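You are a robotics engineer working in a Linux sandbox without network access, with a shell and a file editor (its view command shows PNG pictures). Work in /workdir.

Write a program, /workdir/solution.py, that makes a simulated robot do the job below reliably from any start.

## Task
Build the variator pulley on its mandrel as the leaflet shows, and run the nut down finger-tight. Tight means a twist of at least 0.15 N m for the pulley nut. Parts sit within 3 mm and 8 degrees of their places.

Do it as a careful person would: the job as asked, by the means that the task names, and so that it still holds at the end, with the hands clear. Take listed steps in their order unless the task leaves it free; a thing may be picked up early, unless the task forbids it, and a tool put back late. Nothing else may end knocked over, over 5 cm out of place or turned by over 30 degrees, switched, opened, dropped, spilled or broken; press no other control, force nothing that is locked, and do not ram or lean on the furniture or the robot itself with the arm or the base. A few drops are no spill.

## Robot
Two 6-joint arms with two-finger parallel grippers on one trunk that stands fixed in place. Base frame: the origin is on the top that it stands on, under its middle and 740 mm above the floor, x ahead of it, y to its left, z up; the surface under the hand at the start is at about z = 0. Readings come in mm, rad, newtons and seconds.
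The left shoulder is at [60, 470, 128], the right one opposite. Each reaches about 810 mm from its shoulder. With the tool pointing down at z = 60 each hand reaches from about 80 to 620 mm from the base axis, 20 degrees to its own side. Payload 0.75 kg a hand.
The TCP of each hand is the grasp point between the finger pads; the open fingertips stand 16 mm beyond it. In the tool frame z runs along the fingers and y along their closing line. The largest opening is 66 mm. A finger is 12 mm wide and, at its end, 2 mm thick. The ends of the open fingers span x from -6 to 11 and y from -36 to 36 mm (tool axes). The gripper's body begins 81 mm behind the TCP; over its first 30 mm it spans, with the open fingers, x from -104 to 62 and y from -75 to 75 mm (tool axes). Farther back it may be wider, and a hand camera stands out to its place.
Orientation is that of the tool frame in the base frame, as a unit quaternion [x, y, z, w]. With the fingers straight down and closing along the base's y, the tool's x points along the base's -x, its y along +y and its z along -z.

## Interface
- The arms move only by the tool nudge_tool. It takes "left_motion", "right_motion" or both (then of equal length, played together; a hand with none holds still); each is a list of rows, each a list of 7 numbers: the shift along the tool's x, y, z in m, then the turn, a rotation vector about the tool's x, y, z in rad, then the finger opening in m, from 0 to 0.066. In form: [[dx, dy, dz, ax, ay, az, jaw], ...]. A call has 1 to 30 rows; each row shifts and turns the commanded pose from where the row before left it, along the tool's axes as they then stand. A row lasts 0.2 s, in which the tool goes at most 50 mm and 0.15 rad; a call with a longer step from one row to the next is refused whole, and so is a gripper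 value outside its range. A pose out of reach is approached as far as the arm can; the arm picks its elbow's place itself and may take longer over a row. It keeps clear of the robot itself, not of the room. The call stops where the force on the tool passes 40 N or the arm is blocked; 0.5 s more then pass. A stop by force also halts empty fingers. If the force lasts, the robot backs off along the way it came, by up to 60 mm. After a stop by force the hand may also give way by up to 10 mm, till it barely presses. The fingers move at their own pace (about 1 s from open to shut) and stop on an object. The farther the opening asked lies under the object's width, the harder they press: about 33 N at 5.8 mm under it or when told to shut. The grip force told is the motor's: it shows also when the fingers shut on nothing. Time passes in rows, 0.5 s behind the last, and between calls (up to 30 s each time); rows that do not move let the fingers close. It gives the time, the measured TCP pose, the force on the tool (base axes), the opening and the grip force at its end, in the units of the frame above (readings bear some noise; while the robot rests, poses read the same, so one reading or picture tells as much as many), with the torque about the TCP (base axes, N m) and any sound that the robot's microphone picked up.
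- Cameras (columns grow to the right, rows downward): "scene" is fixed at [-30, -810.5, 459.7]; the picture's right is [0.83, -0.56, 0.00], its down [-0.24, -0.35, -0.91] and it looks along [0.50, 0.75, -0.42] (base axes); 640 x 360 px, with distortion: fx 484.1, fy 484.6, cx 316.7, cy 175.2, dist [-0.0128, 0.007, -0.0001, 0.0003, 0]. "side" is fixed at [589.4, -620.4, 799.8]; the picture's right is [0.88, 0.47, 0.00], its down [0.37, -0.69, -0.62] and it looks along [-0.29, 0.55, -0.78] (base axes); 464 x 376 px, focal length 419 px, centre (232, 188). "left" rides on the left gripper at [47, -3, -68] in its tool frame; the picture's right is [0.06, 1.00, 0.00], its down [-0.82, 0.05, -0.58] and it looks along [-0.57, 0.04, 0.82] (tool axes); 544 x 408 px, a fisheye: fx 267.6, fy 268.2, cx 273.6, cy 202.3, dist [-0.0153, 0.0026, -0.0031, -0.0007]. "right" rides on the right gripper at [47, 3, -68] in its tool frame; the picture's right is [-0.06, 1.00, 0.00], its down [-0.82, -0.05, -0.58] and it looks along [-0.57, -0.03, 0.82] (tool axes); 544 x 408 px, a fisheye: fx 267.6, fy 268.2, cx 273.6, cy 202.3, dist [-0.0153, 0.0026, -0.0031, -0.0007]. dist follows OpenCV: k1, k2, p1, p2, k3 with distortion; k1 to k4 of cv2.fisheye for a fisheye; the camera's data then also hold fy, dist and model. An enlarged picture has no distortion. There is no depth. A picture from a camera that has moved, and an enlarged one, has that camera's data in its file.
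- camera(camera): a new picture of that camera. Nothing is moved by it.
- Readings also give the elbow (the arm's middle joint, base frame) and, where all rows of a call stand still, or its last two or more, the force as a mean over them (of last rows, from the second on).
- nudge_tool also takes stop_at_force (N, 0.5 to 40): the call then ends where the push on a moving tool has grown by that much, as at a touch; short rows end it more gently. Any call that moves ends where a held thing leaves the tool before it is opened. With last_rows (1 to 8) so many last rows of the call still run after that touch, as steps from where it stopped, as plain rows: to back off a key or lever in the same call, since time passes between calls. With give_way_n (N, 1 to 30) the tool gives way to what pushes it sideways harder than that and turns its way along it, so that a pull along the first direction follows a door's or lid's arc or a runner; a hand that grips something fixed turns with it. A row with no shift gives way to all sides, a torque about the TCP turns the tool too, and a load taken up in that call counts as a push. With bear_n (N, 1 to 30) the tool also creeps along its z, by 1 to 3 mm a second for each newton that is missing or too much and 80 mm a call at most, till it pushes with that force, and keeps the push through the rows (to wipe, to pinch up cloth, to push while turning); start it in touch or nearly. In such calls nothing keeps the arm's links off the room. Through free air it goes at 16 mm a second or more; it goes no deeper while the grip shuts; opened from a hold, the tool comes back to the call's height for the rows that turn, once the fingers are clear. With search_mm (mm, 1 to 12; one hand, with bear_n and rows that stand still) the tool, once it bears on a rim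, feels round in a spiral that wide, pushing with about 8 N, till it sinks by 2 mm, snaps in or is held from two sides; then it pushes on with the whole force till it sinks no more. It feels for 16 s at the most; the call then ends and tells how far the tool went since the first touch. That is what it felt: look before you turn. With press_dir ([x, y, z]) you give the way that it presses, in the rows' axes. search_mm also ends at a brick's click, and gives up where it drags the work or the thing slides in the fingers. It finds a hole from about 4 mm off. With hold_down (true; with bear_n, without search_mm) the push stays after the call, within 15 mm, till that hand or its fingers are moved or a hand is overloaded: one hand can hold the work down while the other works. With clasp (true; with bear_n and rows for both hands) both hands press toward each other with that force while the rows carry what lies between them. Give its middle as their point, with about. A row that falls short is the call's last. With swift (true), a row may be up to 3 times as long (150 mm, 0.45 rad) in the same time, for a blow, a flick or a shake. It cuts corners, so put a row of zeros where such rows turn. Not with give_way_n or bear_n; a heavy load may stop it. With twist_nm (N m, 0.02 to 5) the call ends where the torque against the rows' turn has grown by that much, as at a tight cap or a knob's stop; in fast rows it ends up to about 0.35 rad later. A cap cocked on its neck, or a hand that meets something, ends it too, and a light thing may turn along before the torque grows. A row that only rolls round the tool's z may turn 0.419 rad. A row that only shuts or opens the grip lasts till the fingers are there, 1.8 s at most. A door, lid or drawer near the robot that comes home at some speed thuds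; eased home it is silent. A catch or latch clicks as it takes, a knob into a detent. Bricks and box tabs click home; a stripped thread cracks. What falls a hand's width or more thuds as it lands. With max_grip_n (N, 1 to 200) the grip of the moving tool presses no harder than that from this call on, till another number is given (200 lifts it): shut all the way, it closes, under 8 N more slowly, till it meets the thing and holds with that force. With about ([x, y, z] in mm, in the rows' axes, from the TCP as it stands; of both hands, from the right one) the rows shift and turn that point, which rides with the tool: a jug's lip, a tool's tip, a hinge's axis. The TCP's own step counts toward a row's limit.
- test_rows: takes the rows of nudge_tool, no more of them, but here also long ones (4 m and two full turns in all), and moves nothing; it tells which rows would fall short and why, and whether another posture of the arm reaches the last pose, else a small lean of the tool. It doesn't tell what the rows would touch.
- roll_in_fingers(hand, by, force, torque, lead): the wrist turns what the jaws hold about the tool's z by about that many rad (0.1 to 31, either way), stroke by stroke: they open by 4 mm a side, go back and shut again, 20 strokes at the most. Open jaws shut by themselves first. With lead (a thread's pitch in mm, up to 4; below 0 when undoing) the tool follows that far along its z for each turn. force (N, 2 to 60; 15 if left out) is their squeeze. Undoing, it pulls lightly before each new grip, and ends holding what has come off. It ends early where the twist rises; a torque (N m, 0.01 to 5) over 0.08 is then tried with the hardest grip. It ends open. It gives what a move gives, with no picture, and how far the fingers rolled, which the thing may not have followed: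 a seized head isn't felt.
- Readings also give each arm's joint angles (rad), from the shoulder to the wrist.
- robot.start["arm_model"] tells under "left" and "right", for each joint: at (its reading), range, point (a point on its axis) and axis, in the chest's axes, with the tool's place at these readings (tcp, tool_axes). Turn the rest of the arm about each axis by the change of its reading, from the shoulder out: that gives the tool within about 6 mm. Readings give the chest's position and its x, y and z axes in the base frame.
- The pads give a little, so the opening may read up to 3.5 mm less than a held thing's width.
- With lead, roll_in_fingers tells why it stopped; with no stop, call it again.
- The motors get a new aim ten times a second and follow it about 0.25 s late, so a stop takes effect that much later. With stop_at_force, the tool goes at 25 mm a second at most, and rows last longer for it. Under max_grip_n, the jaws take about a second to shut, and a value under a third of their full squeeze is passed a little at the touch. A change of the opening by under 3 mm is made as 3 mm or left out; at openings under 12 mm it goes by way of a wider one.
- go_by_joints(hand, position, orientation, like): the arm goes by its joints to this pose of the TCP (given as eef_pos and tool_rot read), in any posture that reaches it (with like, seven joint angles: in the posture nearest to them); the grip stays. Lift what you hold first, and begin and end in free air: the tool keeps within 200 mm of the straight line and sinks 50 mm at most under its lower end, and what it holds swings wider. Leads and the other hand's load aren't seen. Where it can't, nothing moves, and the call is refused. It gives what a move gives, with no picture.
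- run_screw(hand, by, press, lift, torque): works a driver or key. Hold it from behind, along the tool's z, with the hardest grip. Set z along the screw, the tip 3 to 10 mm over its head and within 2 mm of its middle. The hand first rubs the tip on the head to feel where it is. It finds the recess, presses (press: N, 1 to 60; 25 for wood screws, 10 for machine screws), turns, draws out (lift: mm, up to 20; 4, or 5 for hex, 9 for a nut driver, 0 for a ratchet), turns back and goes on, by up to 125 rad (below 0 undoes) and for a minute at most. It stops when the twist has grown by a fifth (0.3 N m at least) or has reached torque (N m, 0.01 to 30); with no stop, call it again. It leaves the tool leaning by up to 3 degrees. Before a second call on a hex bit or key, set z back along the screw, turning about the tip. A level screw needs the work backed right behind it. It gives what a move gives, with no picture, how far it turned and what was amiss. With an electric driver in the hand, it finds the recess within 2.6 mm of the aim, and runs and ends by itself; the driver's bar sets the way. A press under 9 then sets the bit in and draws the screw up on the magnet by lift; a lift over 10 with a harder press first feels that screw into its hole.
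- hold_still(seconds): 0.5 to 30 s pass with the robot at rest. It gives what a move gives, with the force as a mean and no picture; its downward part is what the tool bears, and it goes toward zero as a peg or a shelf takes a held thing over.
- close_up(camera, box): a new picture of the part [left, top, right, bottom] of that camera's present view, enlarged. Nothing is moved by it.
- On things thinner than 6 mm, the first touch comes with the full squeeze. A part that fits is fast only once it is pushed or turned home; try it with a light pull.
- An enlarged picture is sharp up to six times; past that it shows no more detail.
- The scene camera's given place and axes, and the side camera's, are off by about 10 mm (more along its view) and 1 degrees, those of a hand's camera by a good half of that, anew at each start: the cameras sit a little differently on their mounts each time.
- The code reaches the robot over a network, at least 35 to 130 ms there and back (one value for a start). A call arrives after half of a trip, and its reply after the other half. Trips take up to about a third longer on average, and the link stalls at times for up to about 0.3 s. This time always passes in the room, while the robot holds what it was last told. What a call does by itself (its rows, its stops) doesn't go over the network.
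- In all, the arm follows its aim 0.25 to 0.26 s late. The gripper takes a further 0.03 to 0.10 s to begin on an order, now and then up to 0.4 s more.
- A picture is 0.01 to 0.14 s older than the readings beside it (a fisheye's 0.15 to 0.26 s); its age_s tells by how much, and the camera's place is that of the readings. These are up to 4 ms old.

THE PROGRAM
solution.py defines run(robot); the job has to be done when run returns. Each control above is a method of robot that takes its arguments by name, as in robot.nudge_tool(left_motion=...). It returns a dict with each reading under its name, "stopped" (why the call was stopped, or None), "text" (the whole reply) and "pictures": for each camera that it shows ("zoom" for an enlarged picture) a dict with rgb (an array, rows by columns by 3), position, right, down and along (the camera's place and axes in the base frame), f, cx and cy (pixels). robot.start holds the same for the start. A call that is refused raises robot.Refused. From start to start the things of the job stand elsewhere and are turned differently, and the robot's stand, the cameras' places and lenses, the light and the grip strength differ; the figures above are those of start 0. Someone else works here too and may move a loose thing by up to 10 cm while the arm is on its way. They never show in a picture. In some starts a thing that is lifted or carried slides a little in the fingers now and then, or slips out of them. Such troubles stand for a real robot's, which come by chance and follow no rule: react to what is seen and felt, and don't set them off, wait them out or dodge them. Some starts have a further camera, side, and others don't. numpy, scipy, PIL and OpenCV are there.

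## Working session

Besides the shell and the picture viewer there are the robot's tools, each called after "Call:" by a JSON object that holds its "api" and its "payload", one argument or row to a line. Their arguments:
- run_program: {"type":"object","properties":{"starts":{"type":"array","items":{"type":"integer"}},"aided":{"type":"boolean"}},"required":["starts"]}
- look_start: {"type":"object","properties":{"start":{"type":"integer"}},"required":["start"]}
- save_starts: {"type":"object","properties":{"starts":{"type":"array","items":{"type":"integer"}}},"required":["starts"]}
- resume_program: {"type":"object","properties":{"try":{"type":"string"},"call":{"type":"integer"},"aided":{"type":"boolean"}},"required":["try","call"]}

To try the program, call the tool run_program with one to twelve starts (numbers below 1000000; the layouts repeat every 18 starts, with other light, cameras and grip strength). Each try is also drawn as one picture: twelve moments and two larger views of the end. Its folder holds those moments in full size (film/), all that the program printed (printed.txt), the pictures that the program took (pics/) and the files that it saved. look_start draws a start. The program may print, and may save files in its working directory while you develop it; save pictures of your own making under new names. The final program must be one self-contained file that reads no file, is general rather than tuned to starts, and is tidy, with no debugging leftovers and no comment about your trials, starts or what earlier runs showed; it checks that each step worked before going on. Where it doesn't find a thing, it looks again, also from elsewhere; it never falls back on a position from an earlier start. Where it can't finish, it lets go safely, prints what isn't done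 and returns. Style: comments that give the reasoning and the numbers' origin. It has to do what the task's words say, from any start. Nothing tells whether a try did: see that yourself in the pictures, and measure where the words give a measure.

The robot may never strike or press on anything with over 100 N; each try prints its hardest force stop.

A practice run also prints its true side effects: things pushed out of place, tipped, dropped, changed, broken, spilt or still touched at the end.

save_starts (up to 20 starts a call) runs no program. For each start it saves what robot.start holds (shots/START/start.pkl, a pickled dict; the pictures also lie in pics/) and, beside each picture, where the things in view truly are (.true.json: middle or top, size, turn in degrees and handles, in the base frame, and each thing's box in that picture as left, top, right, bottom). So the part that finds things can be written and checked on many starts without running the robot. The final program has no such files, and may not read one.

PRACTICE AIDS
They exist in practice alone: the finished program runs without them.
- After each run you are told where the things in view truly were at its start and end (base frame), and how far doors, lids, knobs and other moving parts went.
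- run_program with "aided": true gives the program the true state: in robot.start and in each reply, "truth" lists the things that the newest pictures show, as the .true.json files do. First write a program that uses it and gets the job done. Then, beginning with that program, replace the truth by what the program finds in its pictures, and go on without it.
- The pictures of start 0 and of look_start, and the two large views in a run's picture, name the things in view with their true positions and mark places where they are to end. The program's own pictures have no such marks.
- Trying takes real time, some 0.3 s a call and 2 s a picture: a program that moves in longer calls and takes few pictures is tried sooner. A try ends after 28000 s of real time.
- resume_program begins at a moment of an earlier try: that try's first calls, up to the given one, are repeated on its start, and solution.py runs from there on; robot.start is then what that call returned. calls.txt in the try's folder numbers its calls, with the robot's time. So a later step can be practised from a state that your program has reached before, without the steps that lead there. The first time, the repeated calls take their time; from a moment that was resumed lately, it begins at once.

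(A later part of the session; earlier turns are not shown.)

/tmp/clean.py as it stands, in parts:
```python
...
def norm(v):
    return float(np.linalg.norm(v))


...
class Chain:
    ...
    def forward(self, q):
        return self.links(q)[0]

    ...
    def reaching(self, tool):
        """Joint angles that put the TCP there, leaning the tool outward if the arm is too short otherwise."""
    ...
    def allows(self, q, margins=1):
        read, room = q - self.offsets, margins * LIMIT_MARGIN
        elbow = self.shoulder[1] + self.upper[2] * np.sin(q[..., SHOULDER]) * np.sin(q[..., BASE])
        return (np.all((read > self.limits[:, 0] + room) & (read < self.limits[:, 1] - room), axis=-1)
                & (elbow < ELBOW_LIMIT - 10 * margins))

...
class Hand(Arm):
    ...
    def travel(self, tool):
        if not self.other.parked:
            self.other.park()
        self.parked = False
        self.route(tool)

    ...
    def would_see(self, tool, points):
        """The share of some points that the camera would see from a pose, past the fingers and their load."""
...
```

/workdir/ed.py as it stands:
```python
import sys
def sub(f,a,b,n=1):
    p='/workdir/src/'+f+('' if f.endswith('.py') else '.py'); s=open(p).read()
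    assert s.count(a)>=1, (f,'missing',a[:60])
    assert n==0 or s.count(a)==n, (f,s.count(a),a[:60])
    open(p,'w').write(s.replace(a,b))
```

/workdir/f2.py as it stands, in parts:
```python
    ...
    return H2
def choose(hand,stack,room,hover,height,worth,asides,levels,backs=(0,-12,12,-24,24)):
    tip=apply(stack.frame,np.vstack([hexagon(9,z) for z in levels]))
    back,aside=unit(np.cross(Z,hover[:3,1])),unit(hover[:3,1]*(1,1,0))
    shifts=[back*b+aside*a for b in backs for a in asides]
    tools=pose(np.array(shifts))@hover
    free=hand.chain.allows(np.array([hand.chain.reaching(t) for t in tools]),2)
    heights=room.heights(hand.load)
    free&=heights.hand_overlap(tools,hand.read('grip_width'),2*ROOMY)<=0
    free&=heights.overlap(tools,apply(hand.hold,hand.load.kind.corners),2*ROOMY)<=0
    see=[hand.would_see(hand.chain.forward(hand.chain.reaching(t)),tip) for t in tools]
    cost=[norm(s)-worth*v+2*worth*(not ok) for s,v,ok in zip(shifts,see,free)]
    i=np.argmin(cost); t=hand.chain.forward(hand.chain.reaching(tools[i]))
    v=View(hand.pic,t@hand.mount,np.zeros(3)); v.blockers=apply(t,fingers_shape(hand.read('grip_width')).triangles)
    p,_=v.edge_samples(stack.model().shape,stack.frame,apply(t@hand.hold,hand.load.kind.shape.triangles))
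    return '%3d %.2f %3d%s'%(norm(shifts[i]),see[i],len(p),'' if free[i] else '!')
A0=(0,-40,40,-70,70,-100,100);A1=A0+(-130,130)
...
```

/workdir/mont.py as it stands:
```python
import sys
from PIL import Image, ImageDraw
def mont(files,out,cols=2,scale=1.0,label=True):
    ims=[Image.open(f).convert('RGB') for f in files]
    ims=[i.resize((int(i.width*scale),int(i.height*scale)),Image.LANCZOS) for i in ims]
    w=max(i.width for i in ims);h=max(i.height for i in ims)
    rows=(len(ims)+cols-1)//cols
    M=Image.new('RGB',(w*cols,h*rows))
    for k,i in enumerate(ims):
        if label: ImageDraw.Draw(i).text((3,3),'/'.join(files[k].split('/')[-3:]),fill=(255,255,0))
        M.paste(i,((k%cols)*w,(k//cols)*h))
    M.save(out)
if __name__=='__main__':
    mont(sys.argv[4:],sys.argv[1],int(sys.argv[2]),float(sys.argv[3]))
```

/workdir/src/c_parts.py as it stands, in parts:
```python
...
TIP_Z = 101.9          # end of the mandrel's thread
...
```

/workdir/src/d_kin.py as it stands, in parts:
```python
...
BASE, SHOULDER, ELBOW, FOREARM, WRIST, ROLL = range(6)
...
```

View /workdir/runs/058_start3605/film.png

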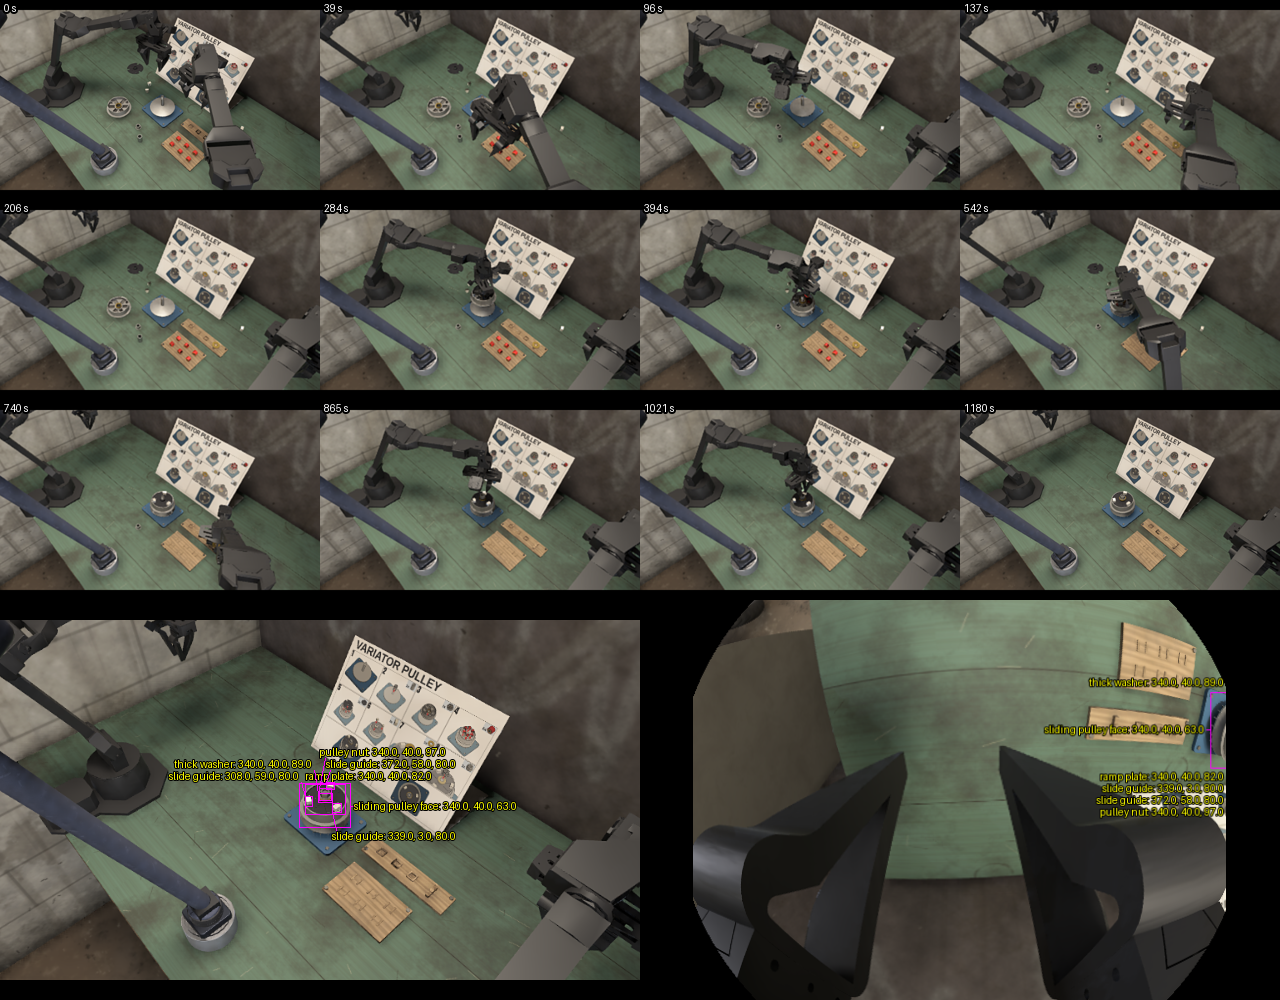

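```bash
cd /workdir && OMP_NUM_THREADS=1 python - <<'E'
import pickle,numpy as np
np.set_printoptions(precision=3,suppress=True,linewidth=220)
L=pickle.load(open('runs/058_start3603/arm.pkl','rb'))
i=[k for k,l in enumerate(L) if not l[6]][0]
for k in range(i-4,i+3):
    side,before,aimb,aims,path,after,done,learn,rest,F,load,edge,trim=L[k]
    print(k,side,done,load,'before',before,'after',after,F)
    if k==i: print(path); print(aims)
E
grep -n -B22 -A10 "SETBACK" runs/058_start3605/out.txt | cut -c1-160; sed -n 1,20p src/d_kin.py | grep LEAST
```

```text
82 right True None before [ 1.287  0.769  1.065  0.103  1.026 -0.494] after [ 1.287  0.771  1.073  0.105  1.018 -0.497] [1.9, 5.4, 5.2]
83 right True sliding face before [ 1.286  0.771  1.074  0.108  1.016 -0.497] after [ 1.288  0.754  1.026  0.103  1.094 -0.487] [1.1, 1.8, -10.0]
84 right True sliding face before [ 1.288  0.754  1.026  0.103  1.094 -0.487] after [ 1.289  0.726  0.817  0.098  1.339 -0.464] [-4.7, -15.5, -7.4]
85 right True sliding face before [ 1.289  0.726  0.817  0.098  1.339 -0.464] after [ 0.824  0.848  0.56   0.187  1.375 -0.81 ] [-11.9, -13.5, -6.6]
86 right False sliding face before [ 0.824  0.848  0.56   0.187  1.375 -0.81 ] after [ 0.844  0.797  0.693  0.182  1.344 -0.805] [-2.1, -1.8, -0.2]
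[[ 0.833  0.802  0.641  0.184  1.356 -0.808]
 [ 0.843  0.762  0.709  0.182  1.345 -0.805]
 [ 0.854  0.728  0.768  0.179  1.337 -0.8  ]
 [ 0.864  0.696  0.821  0.177  1.332 -0.795]
 [ 0.875  0.666  0.869  0.175  1.329 -0.788]
 [ 0.886  0.639  0.914  0.173  1.329 -0.781]
 [ 0.897  0.613  0.955  0.171  1.329 -0.774]]
[[ 0.841  0.754  0.643  0.185  1.344 -0.809]
 [ 0.851  0.715  0.711  0.183  1.332 -0.799]
 [ 0.862  0.681  0.77   0.18   1.324 -0.794]
 [ 0.872  0.649  0.823  0.178  1.319 -0.789]
 [ 0.883  0.62   0.871  0.175  1.317 -0.782]
 [ 0.894  0.593  0.916  0.173  1.316 -0.776]
 [ 0.905  0.568  0.957  0.171  1.316 -0.768]]
87 right True sliding face before [ 0.843  0.808  0.696  0.182  1.344 -0.799] after [ 0.843  0.823  0.532  0.178  1.459 -0.77 ] [18.5, 19.9, 2.4]
88 right True sliding face before [ 0.843  0.823  0.532  0.178  1.459 -0.77 ] after [ 1.194  0.195  1.792  0.124  0.878 -0.52 ] [4.3, 11.7, -3.9]
90-   firm 0.77 254  moved 0.77 254
91-  hold 0.77 254 [-0.022 -0.014  0.006 -0.018 -0.027  0.019] 33.9
92-    [k011]
93-   creep 35.1 2.38 [11.1, -17.7, -1.8]
94-   creep 17.9 0.65 [0.3, -0.6, 1.4]
95-   creep 6.8 1.27 [9.1, -15.0, -2.3]
96-   creep -0.3 1.40 [-2.3, 5.3, -4.1]
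97-   creep 11.0 1.33 [2.8, -2.9, -7.5]
98-   creep 6.2 0.93 [9.0, -14.3, -1.5]
99-   creep 2.9 0.31 [0.1, -0.7, 1.1]
100-   sink 32.9 [-0.229  0.083 34.359] [-0.3, -0.2, 0.7]
101-   sink 27.9 [ 0.003 -0.197 32.017] [0.9, -0.7, 6.0]
102-   sink 22.9 [ 1.485 -0.662 30.52 ] [2.7, -4.3, 13.6]
103-   wiggle [ 0.958 -0.475  2.013] [6.2, -9.1, -2.7]
104-   sink 24.5 [ 0.904  0.394 28.843] [-1.4, 0.2, 6.7]
105-   sink 19.5 [ 0.538  0.605 23.774] [0.5, -0.6, 7.1]
106-   sink 14.5 [ 0.507  0.718 23.417] [0.3, -2.1, 13.4]
107-   wiggle [0.734 0.636 2.835] [8.3, -12.5, -0.6]
108-   sink 18.3 [ 0.539  0.723 23.382] [0.1, -0.6, 9.0]
109-   wiggle [0.348 0.71  2.489] [9.3, -13.7, -1.6]
110-   sink 17.9 [ 0.171  0.685 23.161] [-3.1, 5.9, 7.6]
111-   sink 12.9 [ 0.175  0.575 23.056] [-1.3, 1.1, 16.3]
112:SETBACK it stuck 23 mm above its seat
113-deliver left True [353.073  35.551  45.679] lean 4
114-  stack 0.77 194 [-0.129  0.923  0.083] [ 0.139  0.143 -0.002]
115-    [k012]
116-   firm 0.75 232  moved 0.77 251
117-  hold 0.75 232 [ 2.382  0.001 -1.     0.007  7.728 -0.219] 33.9
118-    [k013]
119-   creep 36.0 2.33 [11.8, -17.1, -0.8]
120-   creep 17.4 1.36 [-1.7, 1.8, -0.2]
121-   creep 7.7 0.65 [1.6, -0.5, 0.5]
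122-   creep 4.0 0.53 [0.1, 0.1, 1.6]
LEAST_BEND = 0.36   # rad; a straighter elbow's friction reads as a force near the robot's 40 N stop
```

```bash
cd /workdir && grep -n -B12 -A6 "SETBACK something" runs/058_start3609/out.txt | cut -c1-160; grep -n -B10 -A3 "SETBACK the fingers" runs/058_start3611/out.txt | cut -c1-160;  grep -n -B8 -A3 "SETBACK the left" runs/058_start3611/out.txt | cut -c1-160
```

```text
581-   firm 0.81 137  moved 0.81 137
582-  hold 0.81 137 [ 0.026 -0.033  0.181 -0.064  0.433  0.005] 28.7
583-    [k091]
584-deliver right False [200.  50.   0.] lean 4
585-   firm 0.82 141  moved 0.82 141
586-  hold 0.82 141 [ 0.025 -0.015  0.03   0.103  0.139 -0.008] 28.7
587-    [k092]
588-   creep 22.5 2.73 [-3.7, -13.5, -0.5]
589-   creep 10.3 1.91 [-0.5, 1.2, 3.0]
590-   creep 4.4 0.98 [0.6, 1.0, 3.7]
591-   creep 0.8 0.14 [1.2, 1.0, 3.1]
592-   sink -1.2 [0.039 0.678 4.059] [1.9, 4.9, 14.0]
593:SETBACK something is in the way
594-deliver right False [280.   0.   0.] lean 5
595-   firm 0.81 137  moved 0.81 137
596-  hold 0.81 137 [ 0.02  -0.006 -0.034  0.036  0.009 -0.003] 28.7
597-    [k093]
598-   creep 21.5 2.12 [6.9, 14.2, -2.0]
599-   creep 9.2 0.94 [0.5, -0.1, 3.8]
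568-  hover 0.82 147 [ 0.806  1.495 -0.026 -0.021  0.1   -0.02 ]
569-    [k087]
570-  colour 1.0
571-   creep 36.7 2.52 [9.4, 6.5, -0.6]
572-   creep 17.8 1.31 [1.1, -0.3, 2.8]
573-   creep 8.7 0.36 [0.4, 0.9, 2.8]
574-   creep 3.4 0.84 [1.8, -0.3, 3.8]
575-   sink 2.4 [-0.507 -0.445  2.168] [0.8, 0.5, 4.7]
576-   sink 0.0 [-0.665 -0.571 -0.042] [0.5, 0.4, 4.4]
577-  grip 0.0 15.8 [-0.257 -0.175 -0.092]
578:SETBACK the fingers missed it
579-choose washer 0.5 right 2 skew [0. 0. 0.] [ 427.304 -277.532   12.669] 769.1
580-  hover 0.82 146 [-3.319  0.911  0.359  0.436  0.151 -0.031]
581-    [k088]
582-  colour 1.0
583-   creep 34.9 3.72 [0.4, 0.3, 3.9]
584-   creep 16.9 0.73 [1.0, 1.7, 3.7]
585-   creep 7.5 0.61 [0.9, 0.4, 3.8]
586-   creep 3.1 0.51 [0.7, 0.2, 3.4]
587-   sink 2.1 [0.062 0.269 2.437] [1.3, 0.7, 3.8]
588-   sink 0.0 [-0.562  0.512  0.264] [1.5, 0.3, 3.7]
589-  grip 0.0 17.6 [-0.77   0.592 -0.611]
590:SETBACK the fingers missed it
591-choose washer 0.7 right 2 skew [0. 0. 0.] [ 423.989 -276.632   13.031] 782.5
592-  hover 0.78 129 [-1.185 -0.335 -0.491 -1.616 -0.334  0.071]
593-    [k089]
342-   creep 5.8 0.86 [2.3, -2.0, 4.5]
343-   creep 1.5 0.79 [1.1, 0.0, 4.1]
344-   sink 0.5 [-0.71  -0.08   0.413] [-2.1, -0.2, 4.9]
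345-  grip 23.3 22.0 [-0.401 -0.179  0.287]
346-   firm 0.79 243  moved 0.79 243
347-  hold 0.79 243 [-0.52   0.085  0.193  0.329 -0.209  0.354] 23.1
348-    [k054]
349-deliver left True [396.759 -58.846  77.384] lean 30
350:SETBACK the left hand was stopped: stopped in row 4 (left hand): the held thing left the tool; the commanded pose is now the measured one
351-search ramp plate [434.514 223.143 112.9  ]
352-examine [436. 220.   0.] 84 [('ramp plate', 0.8, 315), ('ramp plate', 0.8, 315)]
353-choose ramp plate 4.2 left 16 skew [0. 0. 0.] [438.089 218.685   4.311] 517.0
```

```bash
cd /workdir && sed -e 's/def choose(hand,stack,room,hover,height,worth,asides,levels,backs=(0,-12,12,-24,24)):/def choose(hand,stack,room,hover,height,worth,asides,levels,w=0,backs=(0,-12,12,-24,24)):/' -e 's/^    i=np.argmin(cost);/    el=np.array([hand.chain.reaching(t)[ELBOW] for t in tools]); cost=np.array(cost)-w*np.minimum(el,1); i=np.argmin(cost);/' -e "s/return '%3d %.2f %3d%s'%(norm(shifts\[i\]),see\[i\],len(p),/return '%3d %.2f %3d e%.2f(%.2f)%s'%(norm(shifts[i]),see[i],len(p),el[i],el[0],/" f2.py | sed -e '$d' > f5.py && cat >> f5.py <<'E'
        print(s,hand.side[0],g,*['| '+choose(hand,stack,room,hover,77.4,400,A0,[TIP_Z,77.4],w) for w in (0,50,200)],flush=True)
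E
OMP_NUM_THREADS=1 timeout 550 python f5.py
```

```text
0 r 14 |  99 1.00 422 e1.26(1.15) |  99 1.00 422 e1.26(1.15) |  99 1.00 422 e1.26(1.15)
0 r 5 |  99 1.00 477 e0.56(1.15) | 102 1.00 476 e1.40(1.15) | 102 1.00 476 e1.40(1.15)
0 r 4 |  99 1.00 456 e0.56(1.22) | 100 1.00 423 e1.52(1.22) | 100 1.00 423 e1.52(1.22)
1 r 13 |  99 1.00 461 e1.16(0.98) |  99 1.00 461 e1.16(0.98) |  99 1.00 461 e1.16(0.98)
1 r 4 |  73 1.00 451 e0.56(0.96) |  73 1.00 451 e0.56(0.96) | 100 1.00 430 e1.29(0.96)
1 r 11 |  99 1.00 478 e1.34(1.18) |  99 1.00 478 e1.34(1.18) |  99 1.00 478 e1.34(1.18)
2 l 3 |  99 1.00 487 e0.56(0.96) |  99 1.00 476 e1.20(0.96) |  99 1.00 476 e1.20(0.96)
2 l 12 |  73 1.00 485 e0.56(0.94) |  73 1.00 485 e0.56(0.94) | 100 1.00 481 e1.24(0.94)
2 l 13 |  73 1.00 496 e0.56(0.83) |  73 1.00 496 e0.56(0.83) | 100 1.00 451 e1.16(0.83)
3 r 10 |  99 1.00 452 e1.23(0.99) |  99 1.00 452 e1.23(0.99) |  99 1.00 452 e1.23(0.99)
3 r 11 |  73 1.00 408 e0.56(0.87) |  73 1.00 408 e0.56(0.87) |  99 1.00 464 e1.13(0.87)
3 r 0 |  73 1.00 467 e0.56(1.03) |  73 1.00 467 e0.56(1.03) |  99 1.00 451 e1.41(1.03)
4 r 5 |  99 1.00 425 e1.08(1.39) |  99 1.00 425 e1.08(1.39) |  99 1.00 425 e1.08(1.39)
4 r 14 |  99 1.00 426 e1.62(1.39) |  99 1.00 426 e1.62(1.39) |  99 1.00 426 e1.62(1.39)
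4 r 13 |  99 1.00 454 e1.68(1.45) |  99 1.00 454 e1.68(1.45) |  99 1.00 454 e1.68(1.45)
5 l 5 |  99 1.00 447 e0.56(0.97) | 100 1.00 481 e1.17(0.97) | 100 1.00 481 e1.17(0.97)
5 l 14 |  99 1.00 523 e0.56(0.98) | 100 1.00 440 e1.21(0.98) | 100 1.00 440 e1.21(0.98)
5 l 12 |  99 1.00 471 e0.60(1.16) | 100 1.00 488 e1.37(1.16) | 100 1.00 488 e1.37(1.16)
6 l 14 |  99 1.00 421 e1.07(1.41) |  99 1.00 421 e1.07(1.41) |  99 1.00 421 e1.07(1.41)
6 l 5 |  99 1.00 419 e1.61(1.41) |  99 1.00 419 e1.61(1.41) |  99 1.00 419 e1.61(1.41)
6 l 4 |  99 1.00 450 e1.67(1.47) |  99 1.00 450 e1.67(1.47) |  99 1.00 450 e1.67(1.47)
7 l 14 |  99 1.00 423 e1.27(1.52) |  99 1.00 423 e1.27(1.52) |  99 1.00 423 e1.27(1.52)
7 l 5 |  99 1.00 421 e1.74(1.53) |  99 1.00 421 e1.74(1.53) |  99 1.00 421 e1.74(1.53)
7 l 4 |  99 1.00 453 e1.80(1.58) |  99 1.00 453 e1.80(1.58) |  99 1.00 453 e1.80(1.58)
8 r 14 | 100 1.00 466 e1.59(1.49) | 100 1.00 466 e1.59(1.49) | 100 1.00 466 e1.59(1.49)
8 r 5 | 100 1.00 468 e1.08(1.49) | 100 1.00 468 e1.08(1.49) | 100 1.00 468 e1.08(1.49)
8 r 4 |  99 1.00 422 e1.21(1.55) |  99 1.00 422 e1.21(1.55) |  99 1.00 422 e1.21(1.55)
9 l 3 |  99 1.00 465 e0.56(0.96) |  99 1.00 466 e1.20(0.96) |  99 1.00 466 e1.20(0.96)
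9 l 12 |  73 1.00 484 e0.56(0.93) |  73 1.00 484 e0.56(0.93) | 100 1.00 475 e1.24(0.93)
9 l 13 |  73 1.00 490 e0.56(0.82) |  73 1.00 490 e0.56(0.82) | 100 1.00 443 e1.16(0.82)
10 l 14 | 100 1.00 473 e1.21(1.53) | 100 1.00 473 e1.21(1.53) | 100 1.00 473 e1.21(1.53)
10 l 5 | 100 1.00 405 e1.11(1.53) | 100 1.00 405 e1.11(1.53) | 100 1.00 405 e1.11(1.53)
10 l 4 |  99 1.00 438 e1.80(1.58) |  99 1.00 438 e1.80(1.58) |  99 1.00 438 e1.80(1.58)
11 r 13 |  99 1.00 414 e1.16(0.98) |  99 1.00 414 e1.16(0.98) |  99 1.00 414 e1.16(0.98)
11 r 4 |  73 1.00 421 e0.56(0.96) |  73 1.00 421 e0.56(0.96) | 100 1.00 443 e1.29(0.96)
11 r 11 |  99 1.00 447 e1.34(1.18) |  99 1.00 447 e1.34(1.18) |  99 1.00 447 e1.34(1.18)
12 l 14 | 100 1.00 418 e1.30(1.16) | 100 1.00 418 e1.30(1.16) | 100 1.00 418 e1.30(1.16)
12 l 5 | 100 1.00 455 e0.56(1.16) | 100 1.00 472 e1.37(1.16) | 100 1.00 472 e1.37(1.16)
12 l 4 |  99 1.00 430 e1.49(1.24) |  99 1.00 430 e1.49(1.24) |  99 1.00 430 e1.49(1.24)
13 r 14 |  99 1.00 424 e1.48(1.26) |  99 1.00 424 e1.48(1.26) |  99 1.00 424 e1.48(1.26)
13 r 5 |  99 1.00 423 e0.84(1.26) | 102 1.00 492 e1.37(1.26) | 102 1.00 492 e1.37(1.26)
13 r 4 |  99 1.00 452 e0.94(1.34) | 100 1.00 445 e1.50(1.34) | 100 1.00 445 e1.50(1.34)
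14 r 13 |  99 1.00 452 e1.16(0.98) |  99 1.00 452 e1.16(0.98) |  99 1.00 452 e1.16(0.98)
14 r 4 |  73 1.00 444 e0.56(0.96) |  73 1.00 444 e0.56(0.96) | 100 1.00 452 e1.29(0.96)
14 r 11 |  99 1.00 470 e1.34(1.18) |  99 1.00 470 e1.34(1.18) |  99 1.00 470 e1.34(1.18)
15 l 5 |  99 1.00 419 e1.43(1.25) |  99 1.00 419 e1.43(1.25) |  99 1.00 419 e1.43(1.25)
15 l 14 |  99 1.00 420 e0.77(1.25) | 100 1.00 424 e1.46(1.25) | 100 1.00 424 e1.46(1.25)
15 l 13 |  99 1.00 450 e0.87(1.32) | 100 1.00 454 e1.52(1.32) | 100 1.00 454 e1.52(1.32)
16 l 5 |  99 1.00 422 e0.56(0.97) | 100 1.00 475 e1.17(0.97) | 100 1.00 475 e1.17(0.97)
16 l 14 |  99 1.00 514 e0.56(0.97) | 102 1.00 485 e1.13(0.97) | 102 1.00 485 e1.13(0.97)
16 l 12 |  99 1.00 467 e0.60(1.16) | 100 1.00 476 e1.37(1.16) | 100 1.00 476 e1.37(1.16)
17 r 14 | 100 1.00 462 e1.42(1.26) | 100 1.00 462 e1.42(1.26) | 100 1.00 462 e1.42(1.26)
17 r 5 | 100 1.00 456 e0.75(1.26) | 100 1.00 404 e1.43(1.26) | 100 1.00 404 e1.43(1.26)
17 r 4 | 100 1.00 487 e0.86(1.34) | 100 1.00 445 e1.50(1.34) | 100 1.00 445 e1.50(1.34)
```

```bash
cd /workdir && ls runs/058_start3611/k08[6-9]* runs/058_start3611/k09[01]* && python mont.py /tmp/m.png 3 1 runs/058_start3611/k08[7-9]* 
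```

```text
runs/058_start3611/k086_stack.jpg
runs/058_start3611/k087_hover.jpg
runs/058_start3611/k088_hover.jpg
runs/058_start3611/k089_hover.jpg
runs/058_start3611/k090_hold.jpg
runs/058_start3611/k091_stack.jpg
```

```bash
cd /workdir && python - <<'E'
from ed import sub
sub('n_job','''        free = hand.chain.allows(np.array([hand.chain.reaching(tool) for tool in tools]), 2)
        heights = self.room.heights(hand.load)
''','''        angles = np.array([hand.chain.reaching(tool) for tool in tools])
        free, heights = hand.chain.allows(angles, 2), self.room.heights(hand.load)
''')
sub('n_job','''        seen = np.array([hand.would_see(hand.chain.forward(hand.chain.reaching(tool)), post) for tool in tools])
        hand.travel(tools[np.argmin(np.linalg.norm(shifts, axis=1) - worth * (seen + 2 * free))])
''','''        seen = np.array([hand.would_see(hand.chain.forward(q), post) for q in angles])
        # The arm had better be drawn in than stretched, since a straight elbow's friction reads as a great force.
        effort = np.linalg.norm(shifts, axis=1) + 200 * np.fmax(angles[0, ELBOW] - angles[:, ELBOW], 0)
        hand.travel(tools[np.argmin(effort - worth * (seen + 2 * free))])
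''')
E
grep -n "def look_past_load" -A22 src/n_job.py; grep -n "WASHER" src/c_parts.py
```

```text
262:    def look_past_load(self, hand, hover, height):
263-        """Find the stack from as near a pose as the held part allows."""
264-        # A large part hides much of the post, so a longer way is worth it to see the post at that height as well.
265-        worth, levels = (400, [TIP_Z, height]) if hand.load.kind in LARGE else (150, [TIP_Z])
266-        post = apply(self.stack.frame, np.vstack([hexagon(9, z) for z in levels]))
267-        back, aside = unit(np.cross(Z, hover[:3, 1])), unit(hover[:3, 1] * (1, 1, 0))
268-        shifts = [back * b + aside * a for b in (0, -12, 12, -24, 24) for a in (0, -40, 40, -70, 70, -100, 100)]
269-        tools = pose(np.array(shifts)) @ hover
270-        angles = np.array([hand.chain.reaching(tool) for tool in tools])
271-        free, heights = hand.chain.allows(angles, 2), self.room.heights(hand.load)
272-        free &= heights.hand_overlap(tools, hand.read('grip_width'), 2 * ROOMY) <= 0
273-        free &= heights.overlap(tools, apply(hand.hold, hand.load.kind.corners), 2 * ROOMY) <= 0
274-        seen = np.array([hand.would_see(hand.chain.forward(q), post) for q in angles])
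275-        # The arm had better be drawn in than stretched, since a straight elbow's friction reads as a great force.
276-        effort = np.linalg.norm(shifts, axis=1) + 200 * np.fmax(angles[0, ELBOW] - angles[:, ELBOW], 0)
277-        hand.travel(tools[np.argmin(effort - worth * (seen + 2 * free))])
278-        self.stack.locate(self.stack.look(hand), height, apply(hand.tool @ hand.hold, hand.load.kind.shape.triangles))
279-
280-    def build_in(self, hand, seat, placement):
281-        """Lower the held part into its seat, where it is to lie like that in the stack's frame."""
282-        part, stack = hand.load, self.stack
283-        foot = apply(placement, part.kind.corners)[:, 2].min()
284-        clear = TIP_Z + 16 - foot
12:WASHER_HEIGHT = 3.0
132:    h = WASHER_HEIGHT
272:WASHER = Kind('washer', 1, washer_shape(), [Z, (0.18, 0, 1)], 0, grips(-0.3 * Z, 30, range(-16, 9, 6), floor=-0.7),
279:KINDS = [BUSH, FACE, ROLLER, PLATE, GUIDE, WASHER, NUT]     # in the leaflet's order
```

View /tmp/m.png

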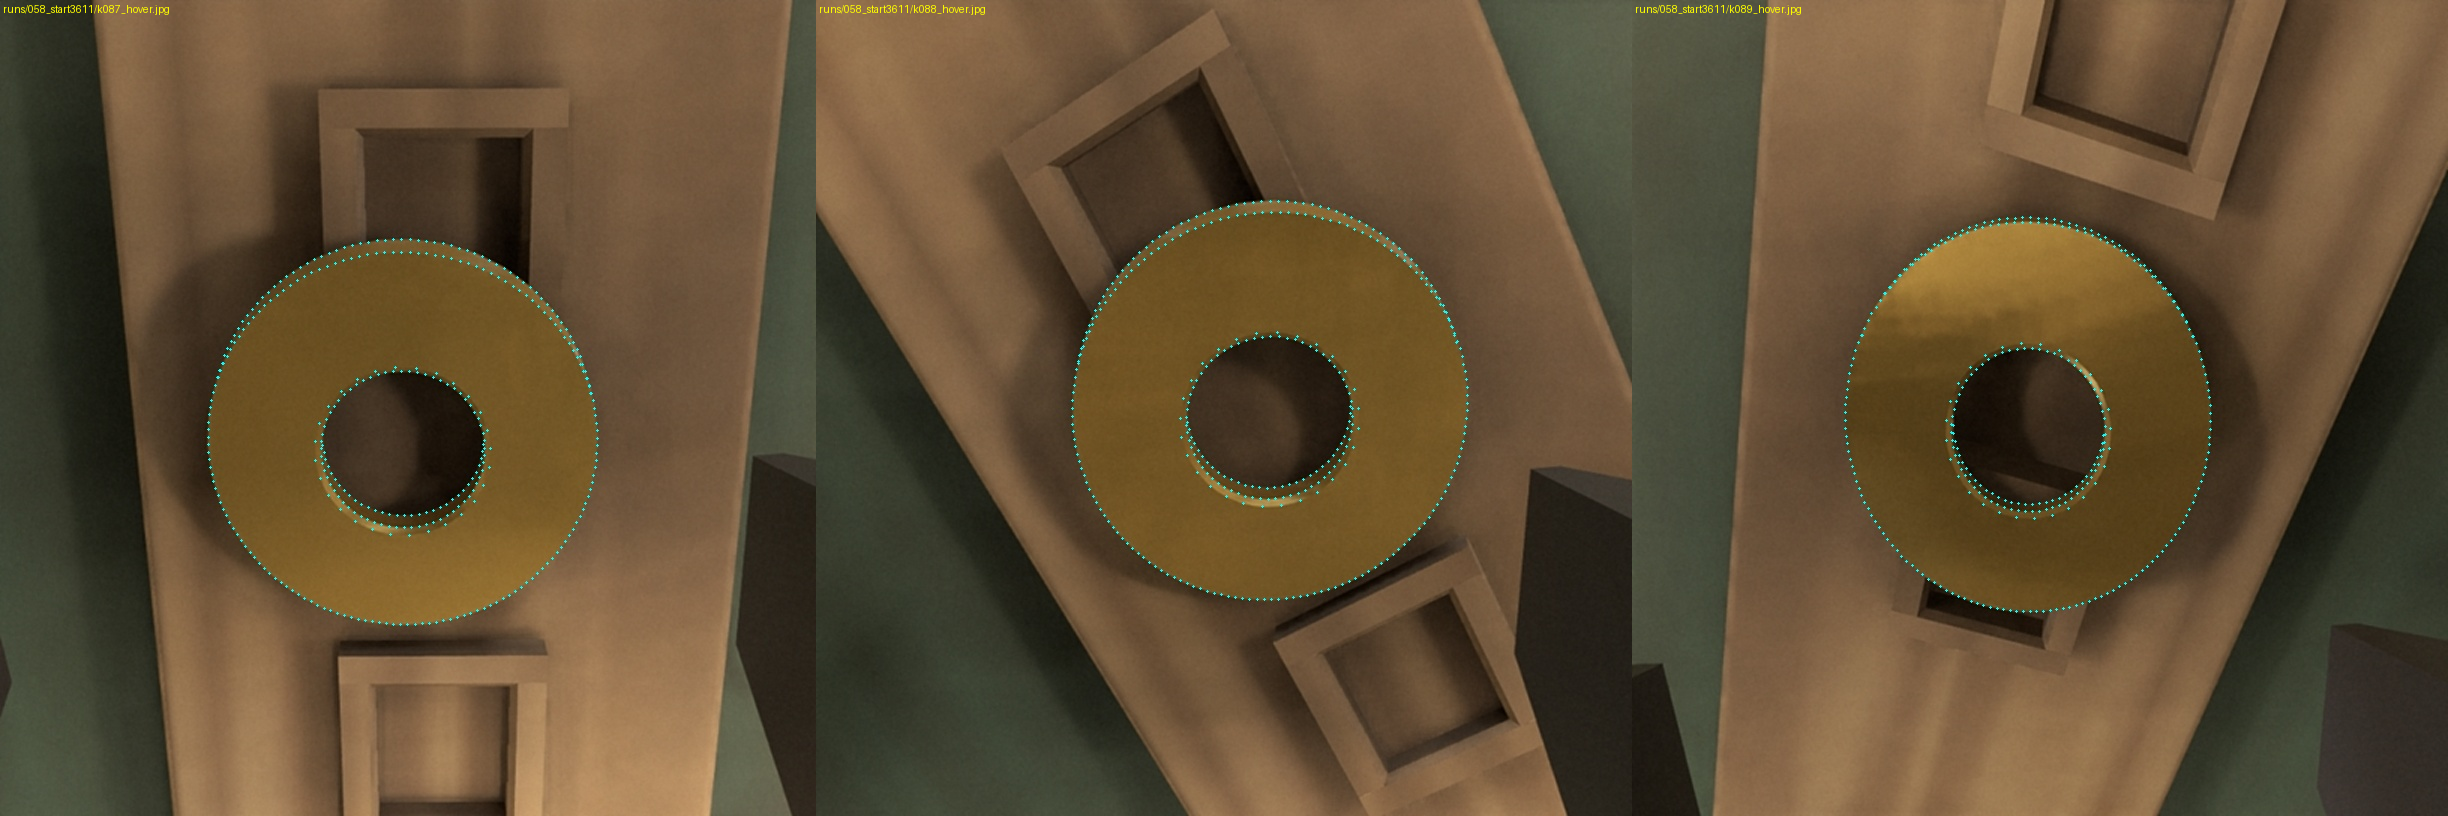

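```bash
cd /workdir && cat runs/0[45]*/printed.txt | grep -v "^The pulley" | sed 's/[0-9]\+/N/g' | cut -c1-110 | sort | uniq -c | sort -rn | head -40; ls -d runs/0[45]* | wc -l; sed -n 225,283p src/c_parts.py
```

```text
     32 slide guide: no grip on it is within reach
     18 slide guide: it stuck N mm above its seat
      8 nut: the fingers missed it
      6 sliding face: it is not as it was
      5 slide guide: something is in the way
      5 slide guide: a slide guide is out of reach
      4 sliding face: the left hand was stopped: stopped in row N (left hand): the held thing left the tool; the comma
      4 sliding face: the fingers missed it
      4 ramp plate: the left hand was stopped: stopped in row N (left hand): the held thing left the tool; the command
      3 steel bush: it is not as it was
      3 sliding face: the mandrel does not look as it should
      3 slide guide: it is not as it was
      3 ramp plate: the fingers missed it
      3 ramp plate: it is not as it was
      3 nut: it is not as it was
      2 washer: the fingers missed it
      2 washer: it stuck N mm above its seat
      2 sliding face: the fingers met something
      2 sliding face: something is in the way
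      2 slide guide: the right hand was stopped: out of reach
      2 nut: the fingers met something
      2 Not done: the slide guide could not be built in. Still to do: N x slide guide, N x washer, N x nut, tightening
      1 washer: something is in the way
      1 steel bush: the left hand was stopped: stopped in row N (left hand): the held thing left the tool; the command
      1 steel bush: the fingers missed it
      1 sliding face: the right hand was stopped: stopped in row N (right hand): the force on the tool passed its limi
      1 sliding face: it stuck N mm above its seat
      1 slide guide: the fingers met something
      1 slide guide: it cannot be made out in the fingers
      1 ramp plate: it stuck N mm above its seat
      1 nut: the right hand fell short
      1 Not done: no sliding face was found. Still to do: N x sliding face, N x roller, N x ramp plate, N x slide guid
      1 Not done: no slide guide was found. Still to do: N x slide guide, N x washer, N x nut, tightening the nut.
109
                 ends=False, steady=None, final=None, spare=8):
        self.name, self.count, self.shape, self.order, self.colour, self.ends = name, count, shape, order, colour, ends
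        self.rests, self.steady, self.final, self.spare = unit(rests), steady or len(rests), final or len(holds), spare
        self.grips, self.widths = np.array([g for g, _ in holds]), np.array([w for _, w in holds])
        self.corners = np.unique(shape.triangles.reshape(-1, 3).round(2), axis=0)
        self.middle = Z * (self.corners[:, 2].min() + self.corners[:, 2].max()) / 2
        self.radius = float(np.linalg.norm(self.corners - self.middle, axis=1).max())
        self.symmetries = upright((0, 0, 0), np.linspace(0, 2 * math.pi, order or 24, endpoint=False))
        if ends:
            self.symmetries = np.concatenate([self.symmetries, self.symmetries @ turned(Y * math.pi, self.middle)])

    def resting(self, up, place, step):
        """The unlike poses, step apart in yaw, with that direction up and the middle over a place on the ground."""
        if abs(up[2]) > 0.999:
            period = 2 * math.pi / self.order if self.order else step
        else:
            period = math.pi if self.ends and not up[2] else 2 * math.pi
        tipped = rot(swing(up, Z)) if up[2] > -0.999 else rot(Y * math.pi)
        height = -((self.corners - self.middle) @ tipped[2]).min()
        turns = spin(Z, np.arange(0, period - 1e-6, step)) @ tipped
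        return pose(place + Z * height - turns @ self.middle, turns)

    def equivalent(self, placement, like):
        """Of the poses that look the same as this one, the one that is turned most like another."""
        same = max(placement @ self.symmetries, key=lambda p: np.sum(p[:3, :3] * like[:3, :3]))
        return same if self.order else pose(same[:3, 3], rot(swing(like[:3, 2], same[:3, 2])) @ like[:3, :3])

    def mismatch(self, a, b):
        """How far apart two poses of such a part are: mm at its middle, and degrees."""
        return norm(apply(a, self.middle) - apply(b, self.middle)), norm(difference(self.equivalent(a, b), b)[3:]) / DEG


ROUND_HUB = [polar(1, i * 15 * DEG) for i in range(8)]     # a third of a turn is all that differs
ALL_ROUND = range(-180, 180, 10)
# The fingers' ends go as deep as they can, since a part may slide in them.
BUSH = Kind('steel bush', 1, bush_shape(), [Z, X], 0, grips(Z * 22, 20, range(-56, 57, 7)), ends=True)
# The heavy face is built in by the step round its hub, with the fingers in two channels: 6.5 mm down
# in one, a finger leaves 0.7 mm on each side. The short hub serves where the step is out of reach.
BY_STEP = grips(Z * 21.2, 35.2, range(-20, 13, 4), [polar(1, 30 * DEG), Y], deeper=6.5, floor=13.8)
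FACE = Kind('sliding face', 1, face_shape(), [Z], 3,
            BY_STEP + grips(Z * 24.5, 28, range(-24, 25, 6), ROUND_HUB, floor=24.2), final=len(BY_STEP), spare=5)
ROLLER = Kind('roller', 6, roller_shape(), [X, Z], 0, colour=SCARLET, ends=True,
              holds=[(pose(X * 2.5, np.column_stack([-Y, Z, -X])) @ pose(-TIP[:3, 3]), 14)]
              + grips(0 * Z, 18, range(-90, 91, 10), deeper=2), final=1)
PLATE = Kind('ramp plate', 1, plate_shape(), [Z], 3, grips(Z * 3.6, 24, range(-30, 31, 6), ROUND_HUB, floor=3))
GUIDE = Kind('slide guide', 3, guide_shape(), [Z, X, -X, Y, -Y, (0, 1, 0.36), (0, -1, 0.36), -Z], 1,
             grips(Z * 14.5, 16, ALL_ROUND, (Y, -Y)) + grips(Z * 14.5, 11, ALL_ROUND, (X, -X)), PLASTIC, steady=5)
WASHER = Kind('washer', 1, washer_shape(), [Z, (0.18, 0, 1)], 0, grips(-0.3 * Z, 30, range(-16, 9, 6), floor=-0.7),
              YELLOW, ends=True, steady=1)
# The nut goes on by its flats. Corners and flange serve to set it upright.
NUT = Kind('nut', 1, nut_shape(), [Z, (0, 1, -0.21), -Z], 6,
           grips(Z * 6.5, 19, (0, -8, 8, -16, 16, -30, 30, -45, 45), floor=4.5)
           + grips(Z * 8, 21.9, range(-60, 61, 10), (X,))
           + grips(Z * 1, 25, range(120, 241, 10), (X,), deeper=2), final=5)
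KINDS = [BUSH, FACE, ROLLER, PLATE, GUIDE, WASHER, NUT]     # in the leaflet's order
MANDREL = Kind('mandrel', 1, mandrel_shape(), [Z], 2)
TRAY = Kind('tray', 1, tray_shape(), [Z], 1)
LEAFLET = Kind('leaflet', 1, leaflet_shape(), [Z], 1)
POST = post_shape()
```

```bash
cd /workdir && grep -n -B26 -A14 "SETBACK the fingers missed" runs/058_start3603/out.txt | cut -c1-180; grep -n -B16 -A2 "SETBACK it stuck" runs/058_start3612/out.txt | cut -c1-150
```

```text
643-   creep 13.7 1.04 [9.5, -15.8, 1.4]
644-   creep 5.9 1.00 [10.2, -17.6, 3.1]
645-   creep 2.2 0.92 [9.5, -15.8, 0.1]
646-   creep -0.6 0.61 [10.1, -17.0, 1.3]
647-   sink 0.1 [-0.546 -0.649  0.779] [0.7, -1.2, 3.4]
648-   sink -3.0 [-0.205 -0.687 -0.256] [-3.6, 6.1, 4.6]
649-   sink -4.5 [-0.205 -0.687 -0.256] [-2.7, 3.9, 6.3]
650-  stack 0.61 60 [-0.214  0.107 -0.414] [-0.574  0.843  0.158]
651-    [k097]
652-    [k098]
653-   colour 0.99
654-  SEATED nut 0.8 162 0.9 1.3 [ 0.625 -0.53   0.217 -1.053  0.759 -1.072]
655-  RESYNC [ -4.972 -22.523  30.      2.387 -21.3    -0.623]
656-  stack 0.67 70 [-0.114 -0.484 -0.286] [0.294 0.132 0.606]
657-    [k099]
658-    [k100]
659-   colour 0.98
660-  NUT 0.79 165 7.2 [-0.22   0.159  7.267] [ 0.969 -0.557  0.741]
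661-   creep 22.3 0.72 [10.8, 15.2, 2.1]
662-   creep 6.4 3.00 [-12.8, -17.9, -5.2]
663-   creep -0.7 2.38 [6.8, 8.4, 3.4]
664-   creep 11.6 1.48 [13.7, 19.0, 3.3]
665-   creep 6.2 0.39 [-3.9, -5.5, 1.0]
666-   creep 0.3 0.85 [-8.1, -11.3, -1.6]
667-   sink 0.0 [ 0.537  0.004 -2.302] [-3.4, -7.3, 0.1]
668-  grip 23.8 33.2 [ 0.078 -0.003 -6.922]
669:SETBACK the fingers missed it
670-  stack 0.69 75 [ 0.596  0.463 -0.25 ] [-0.357  0.671  0.398]
671-    [k101]
672-    [k102]
673-   colour 0.97
674-  NUT 0.79 165 7.27 [ 0.365 -0.231  7.498] [ 0.769 -0.673 -0.881]
675-   creep 19.5 2.64 [0.5, 0.9, 2.9]
676-   creep 7.1 0.32 [-8.5, -11.6, -1.8]
677-   creep 3.3 0.60 [-8.0, -11.7, -2.8]
678-   sink 2.3 [-0.301  1.134  4.956] [-1.6, -2.8, 2.2]
679-   sink 0.0 [-0.776  0.319 -0.157] [-10.9, -15.1, -3.8]
680-  grip 18.0 32.5 [-1.077 -0.16  -0.569]
681-  turn 240 -120  [-0.399 -1.47   2.885] 18.0 [12.6, 17.9, 4.8] [-0.13, -0.1, 0.03]
682-  stack 0.69 74 [-0.652 -0.387  0.228] [ 0.056  0.351 -0.586]
683-    [k103]
509-   creep 10.9 0.74 [0.0, 0.3, -5.2]
510-   creep 4.9 0.19 [1.7, -1.3, 3.8]
511-   creep 0.7 1.00 [1.2, -0.9, 4.9]
512-   creep 8.3 0.39 [0.3, 0.1, -6.0]
513-   creep 3.9 1.36 [0.2, -2.3, 3.7]
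514-   creep 0.7 0.06 [6.0, -12.3, 0.7]
515-   sink 10.2 [-0.776  0.918 10.562] [1.2, -2.4, 4.9]
516-   sink 5.2 [-1.454 -0.379  9.369] [1.8, -3.5, 12.2]
517-   wiggle [-1.215 -0.124  1.617] [-6.0, 10.1, -1.0]
518-   sink 3.0 [-0.228 -1.137  5.7  ] [-0.8, -0.7, 6.3]
519-   sink -2.0 [-0.104 -1.387  5.394] [1.0, -1.6, 10.7]
520-   wiggle [-0.433 -0.084  3.417] [-5.0, 9.9, 1.5]
521-   sink 0.8 [-0.112 -0.558  5.618] [0.7, -1.7, 10.7]
522-   wiggle [-1.113  0.869  2.957] [-5.9, 10.2, 2.2]
523-   sink 0.6 [-0.758 -0.311  5.565] [-5.9, 11.6, 3.9]
524-   sink -3.0 [-0.787 -1.239  5.045] [2.0, -4.3, 16.1]
525:SETBACK it stuck 5 mm above its seat
526-deliver left False [260. 280.   0.] lean 2
527-   firm 0.83 133  moved 0.83 132
--
561-   creep 15.4 1.06 [-1.1, 0.5, 2.4]
562-   creep 7.2 1.28 [0.9, -1.6, 5.6]
563-   creep 4.0 0.85 [0.6, -2.0, 3.9]
564-   creep 1.0 0.97 [1.7, -1.7, 5.7]
565-   creep 9.1 1.49 [0.9, -0.4, -6.3]
566-   creep 2.2 1.47 [-0.8, 3.5, 2.0]
567-   creep -1.1 0.78 [-3.4, 8.0, -1.3]
568-   sink 8.4 [ 0.372 -0.023  8.924] [1.6, -3.7, 3.3]
569-   sink 3.4 [ 0.767 -0.32   6.18 ] [1.7, -0.4, 4.6]
570-   sink -1.6 [ 0.312 -0.845  3.916] [-0.3, -1.7, 10.9]
571-   wiggle [-0.116 -1.214  3.74 ] [-6.8, 12.2, 1.8]
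572-   sink -0.3 [-0.117 -1.114  4.026] [-0.9, -0.3, 9.0]
573-   wiggle [-0.262 -0.706  3.72 ] [-5.3, 9.8, 1.2]
574-   sink -0.3 [-0.15  -1.24   4.291] [-0.6, -0.5, 9.5]
575-   wiggle [-0.161 -0.807  3.389] [-6.2, 11.3, 1.8]
576-   sink -0.3 [-0.253 -1.176  4.079] [0.5, -2.4, 10.9]
577:SETBACK it stuck 4 mm above its seat
578-deliver left False [230. 170.   0.] lean 3
579-   firm 0.43 7  moved 0.64 45
```

```bash
cd /workdir && python final.py solution.py | tail -2 && python -c "import solution" && cp solution.py old/solution_059_clean.py && md5sum solution.py
```

```text
2455 lines; over 130: [] over 120: 0
[]
7b76a77fd490246f10a26efb275bee57  solution.py
```

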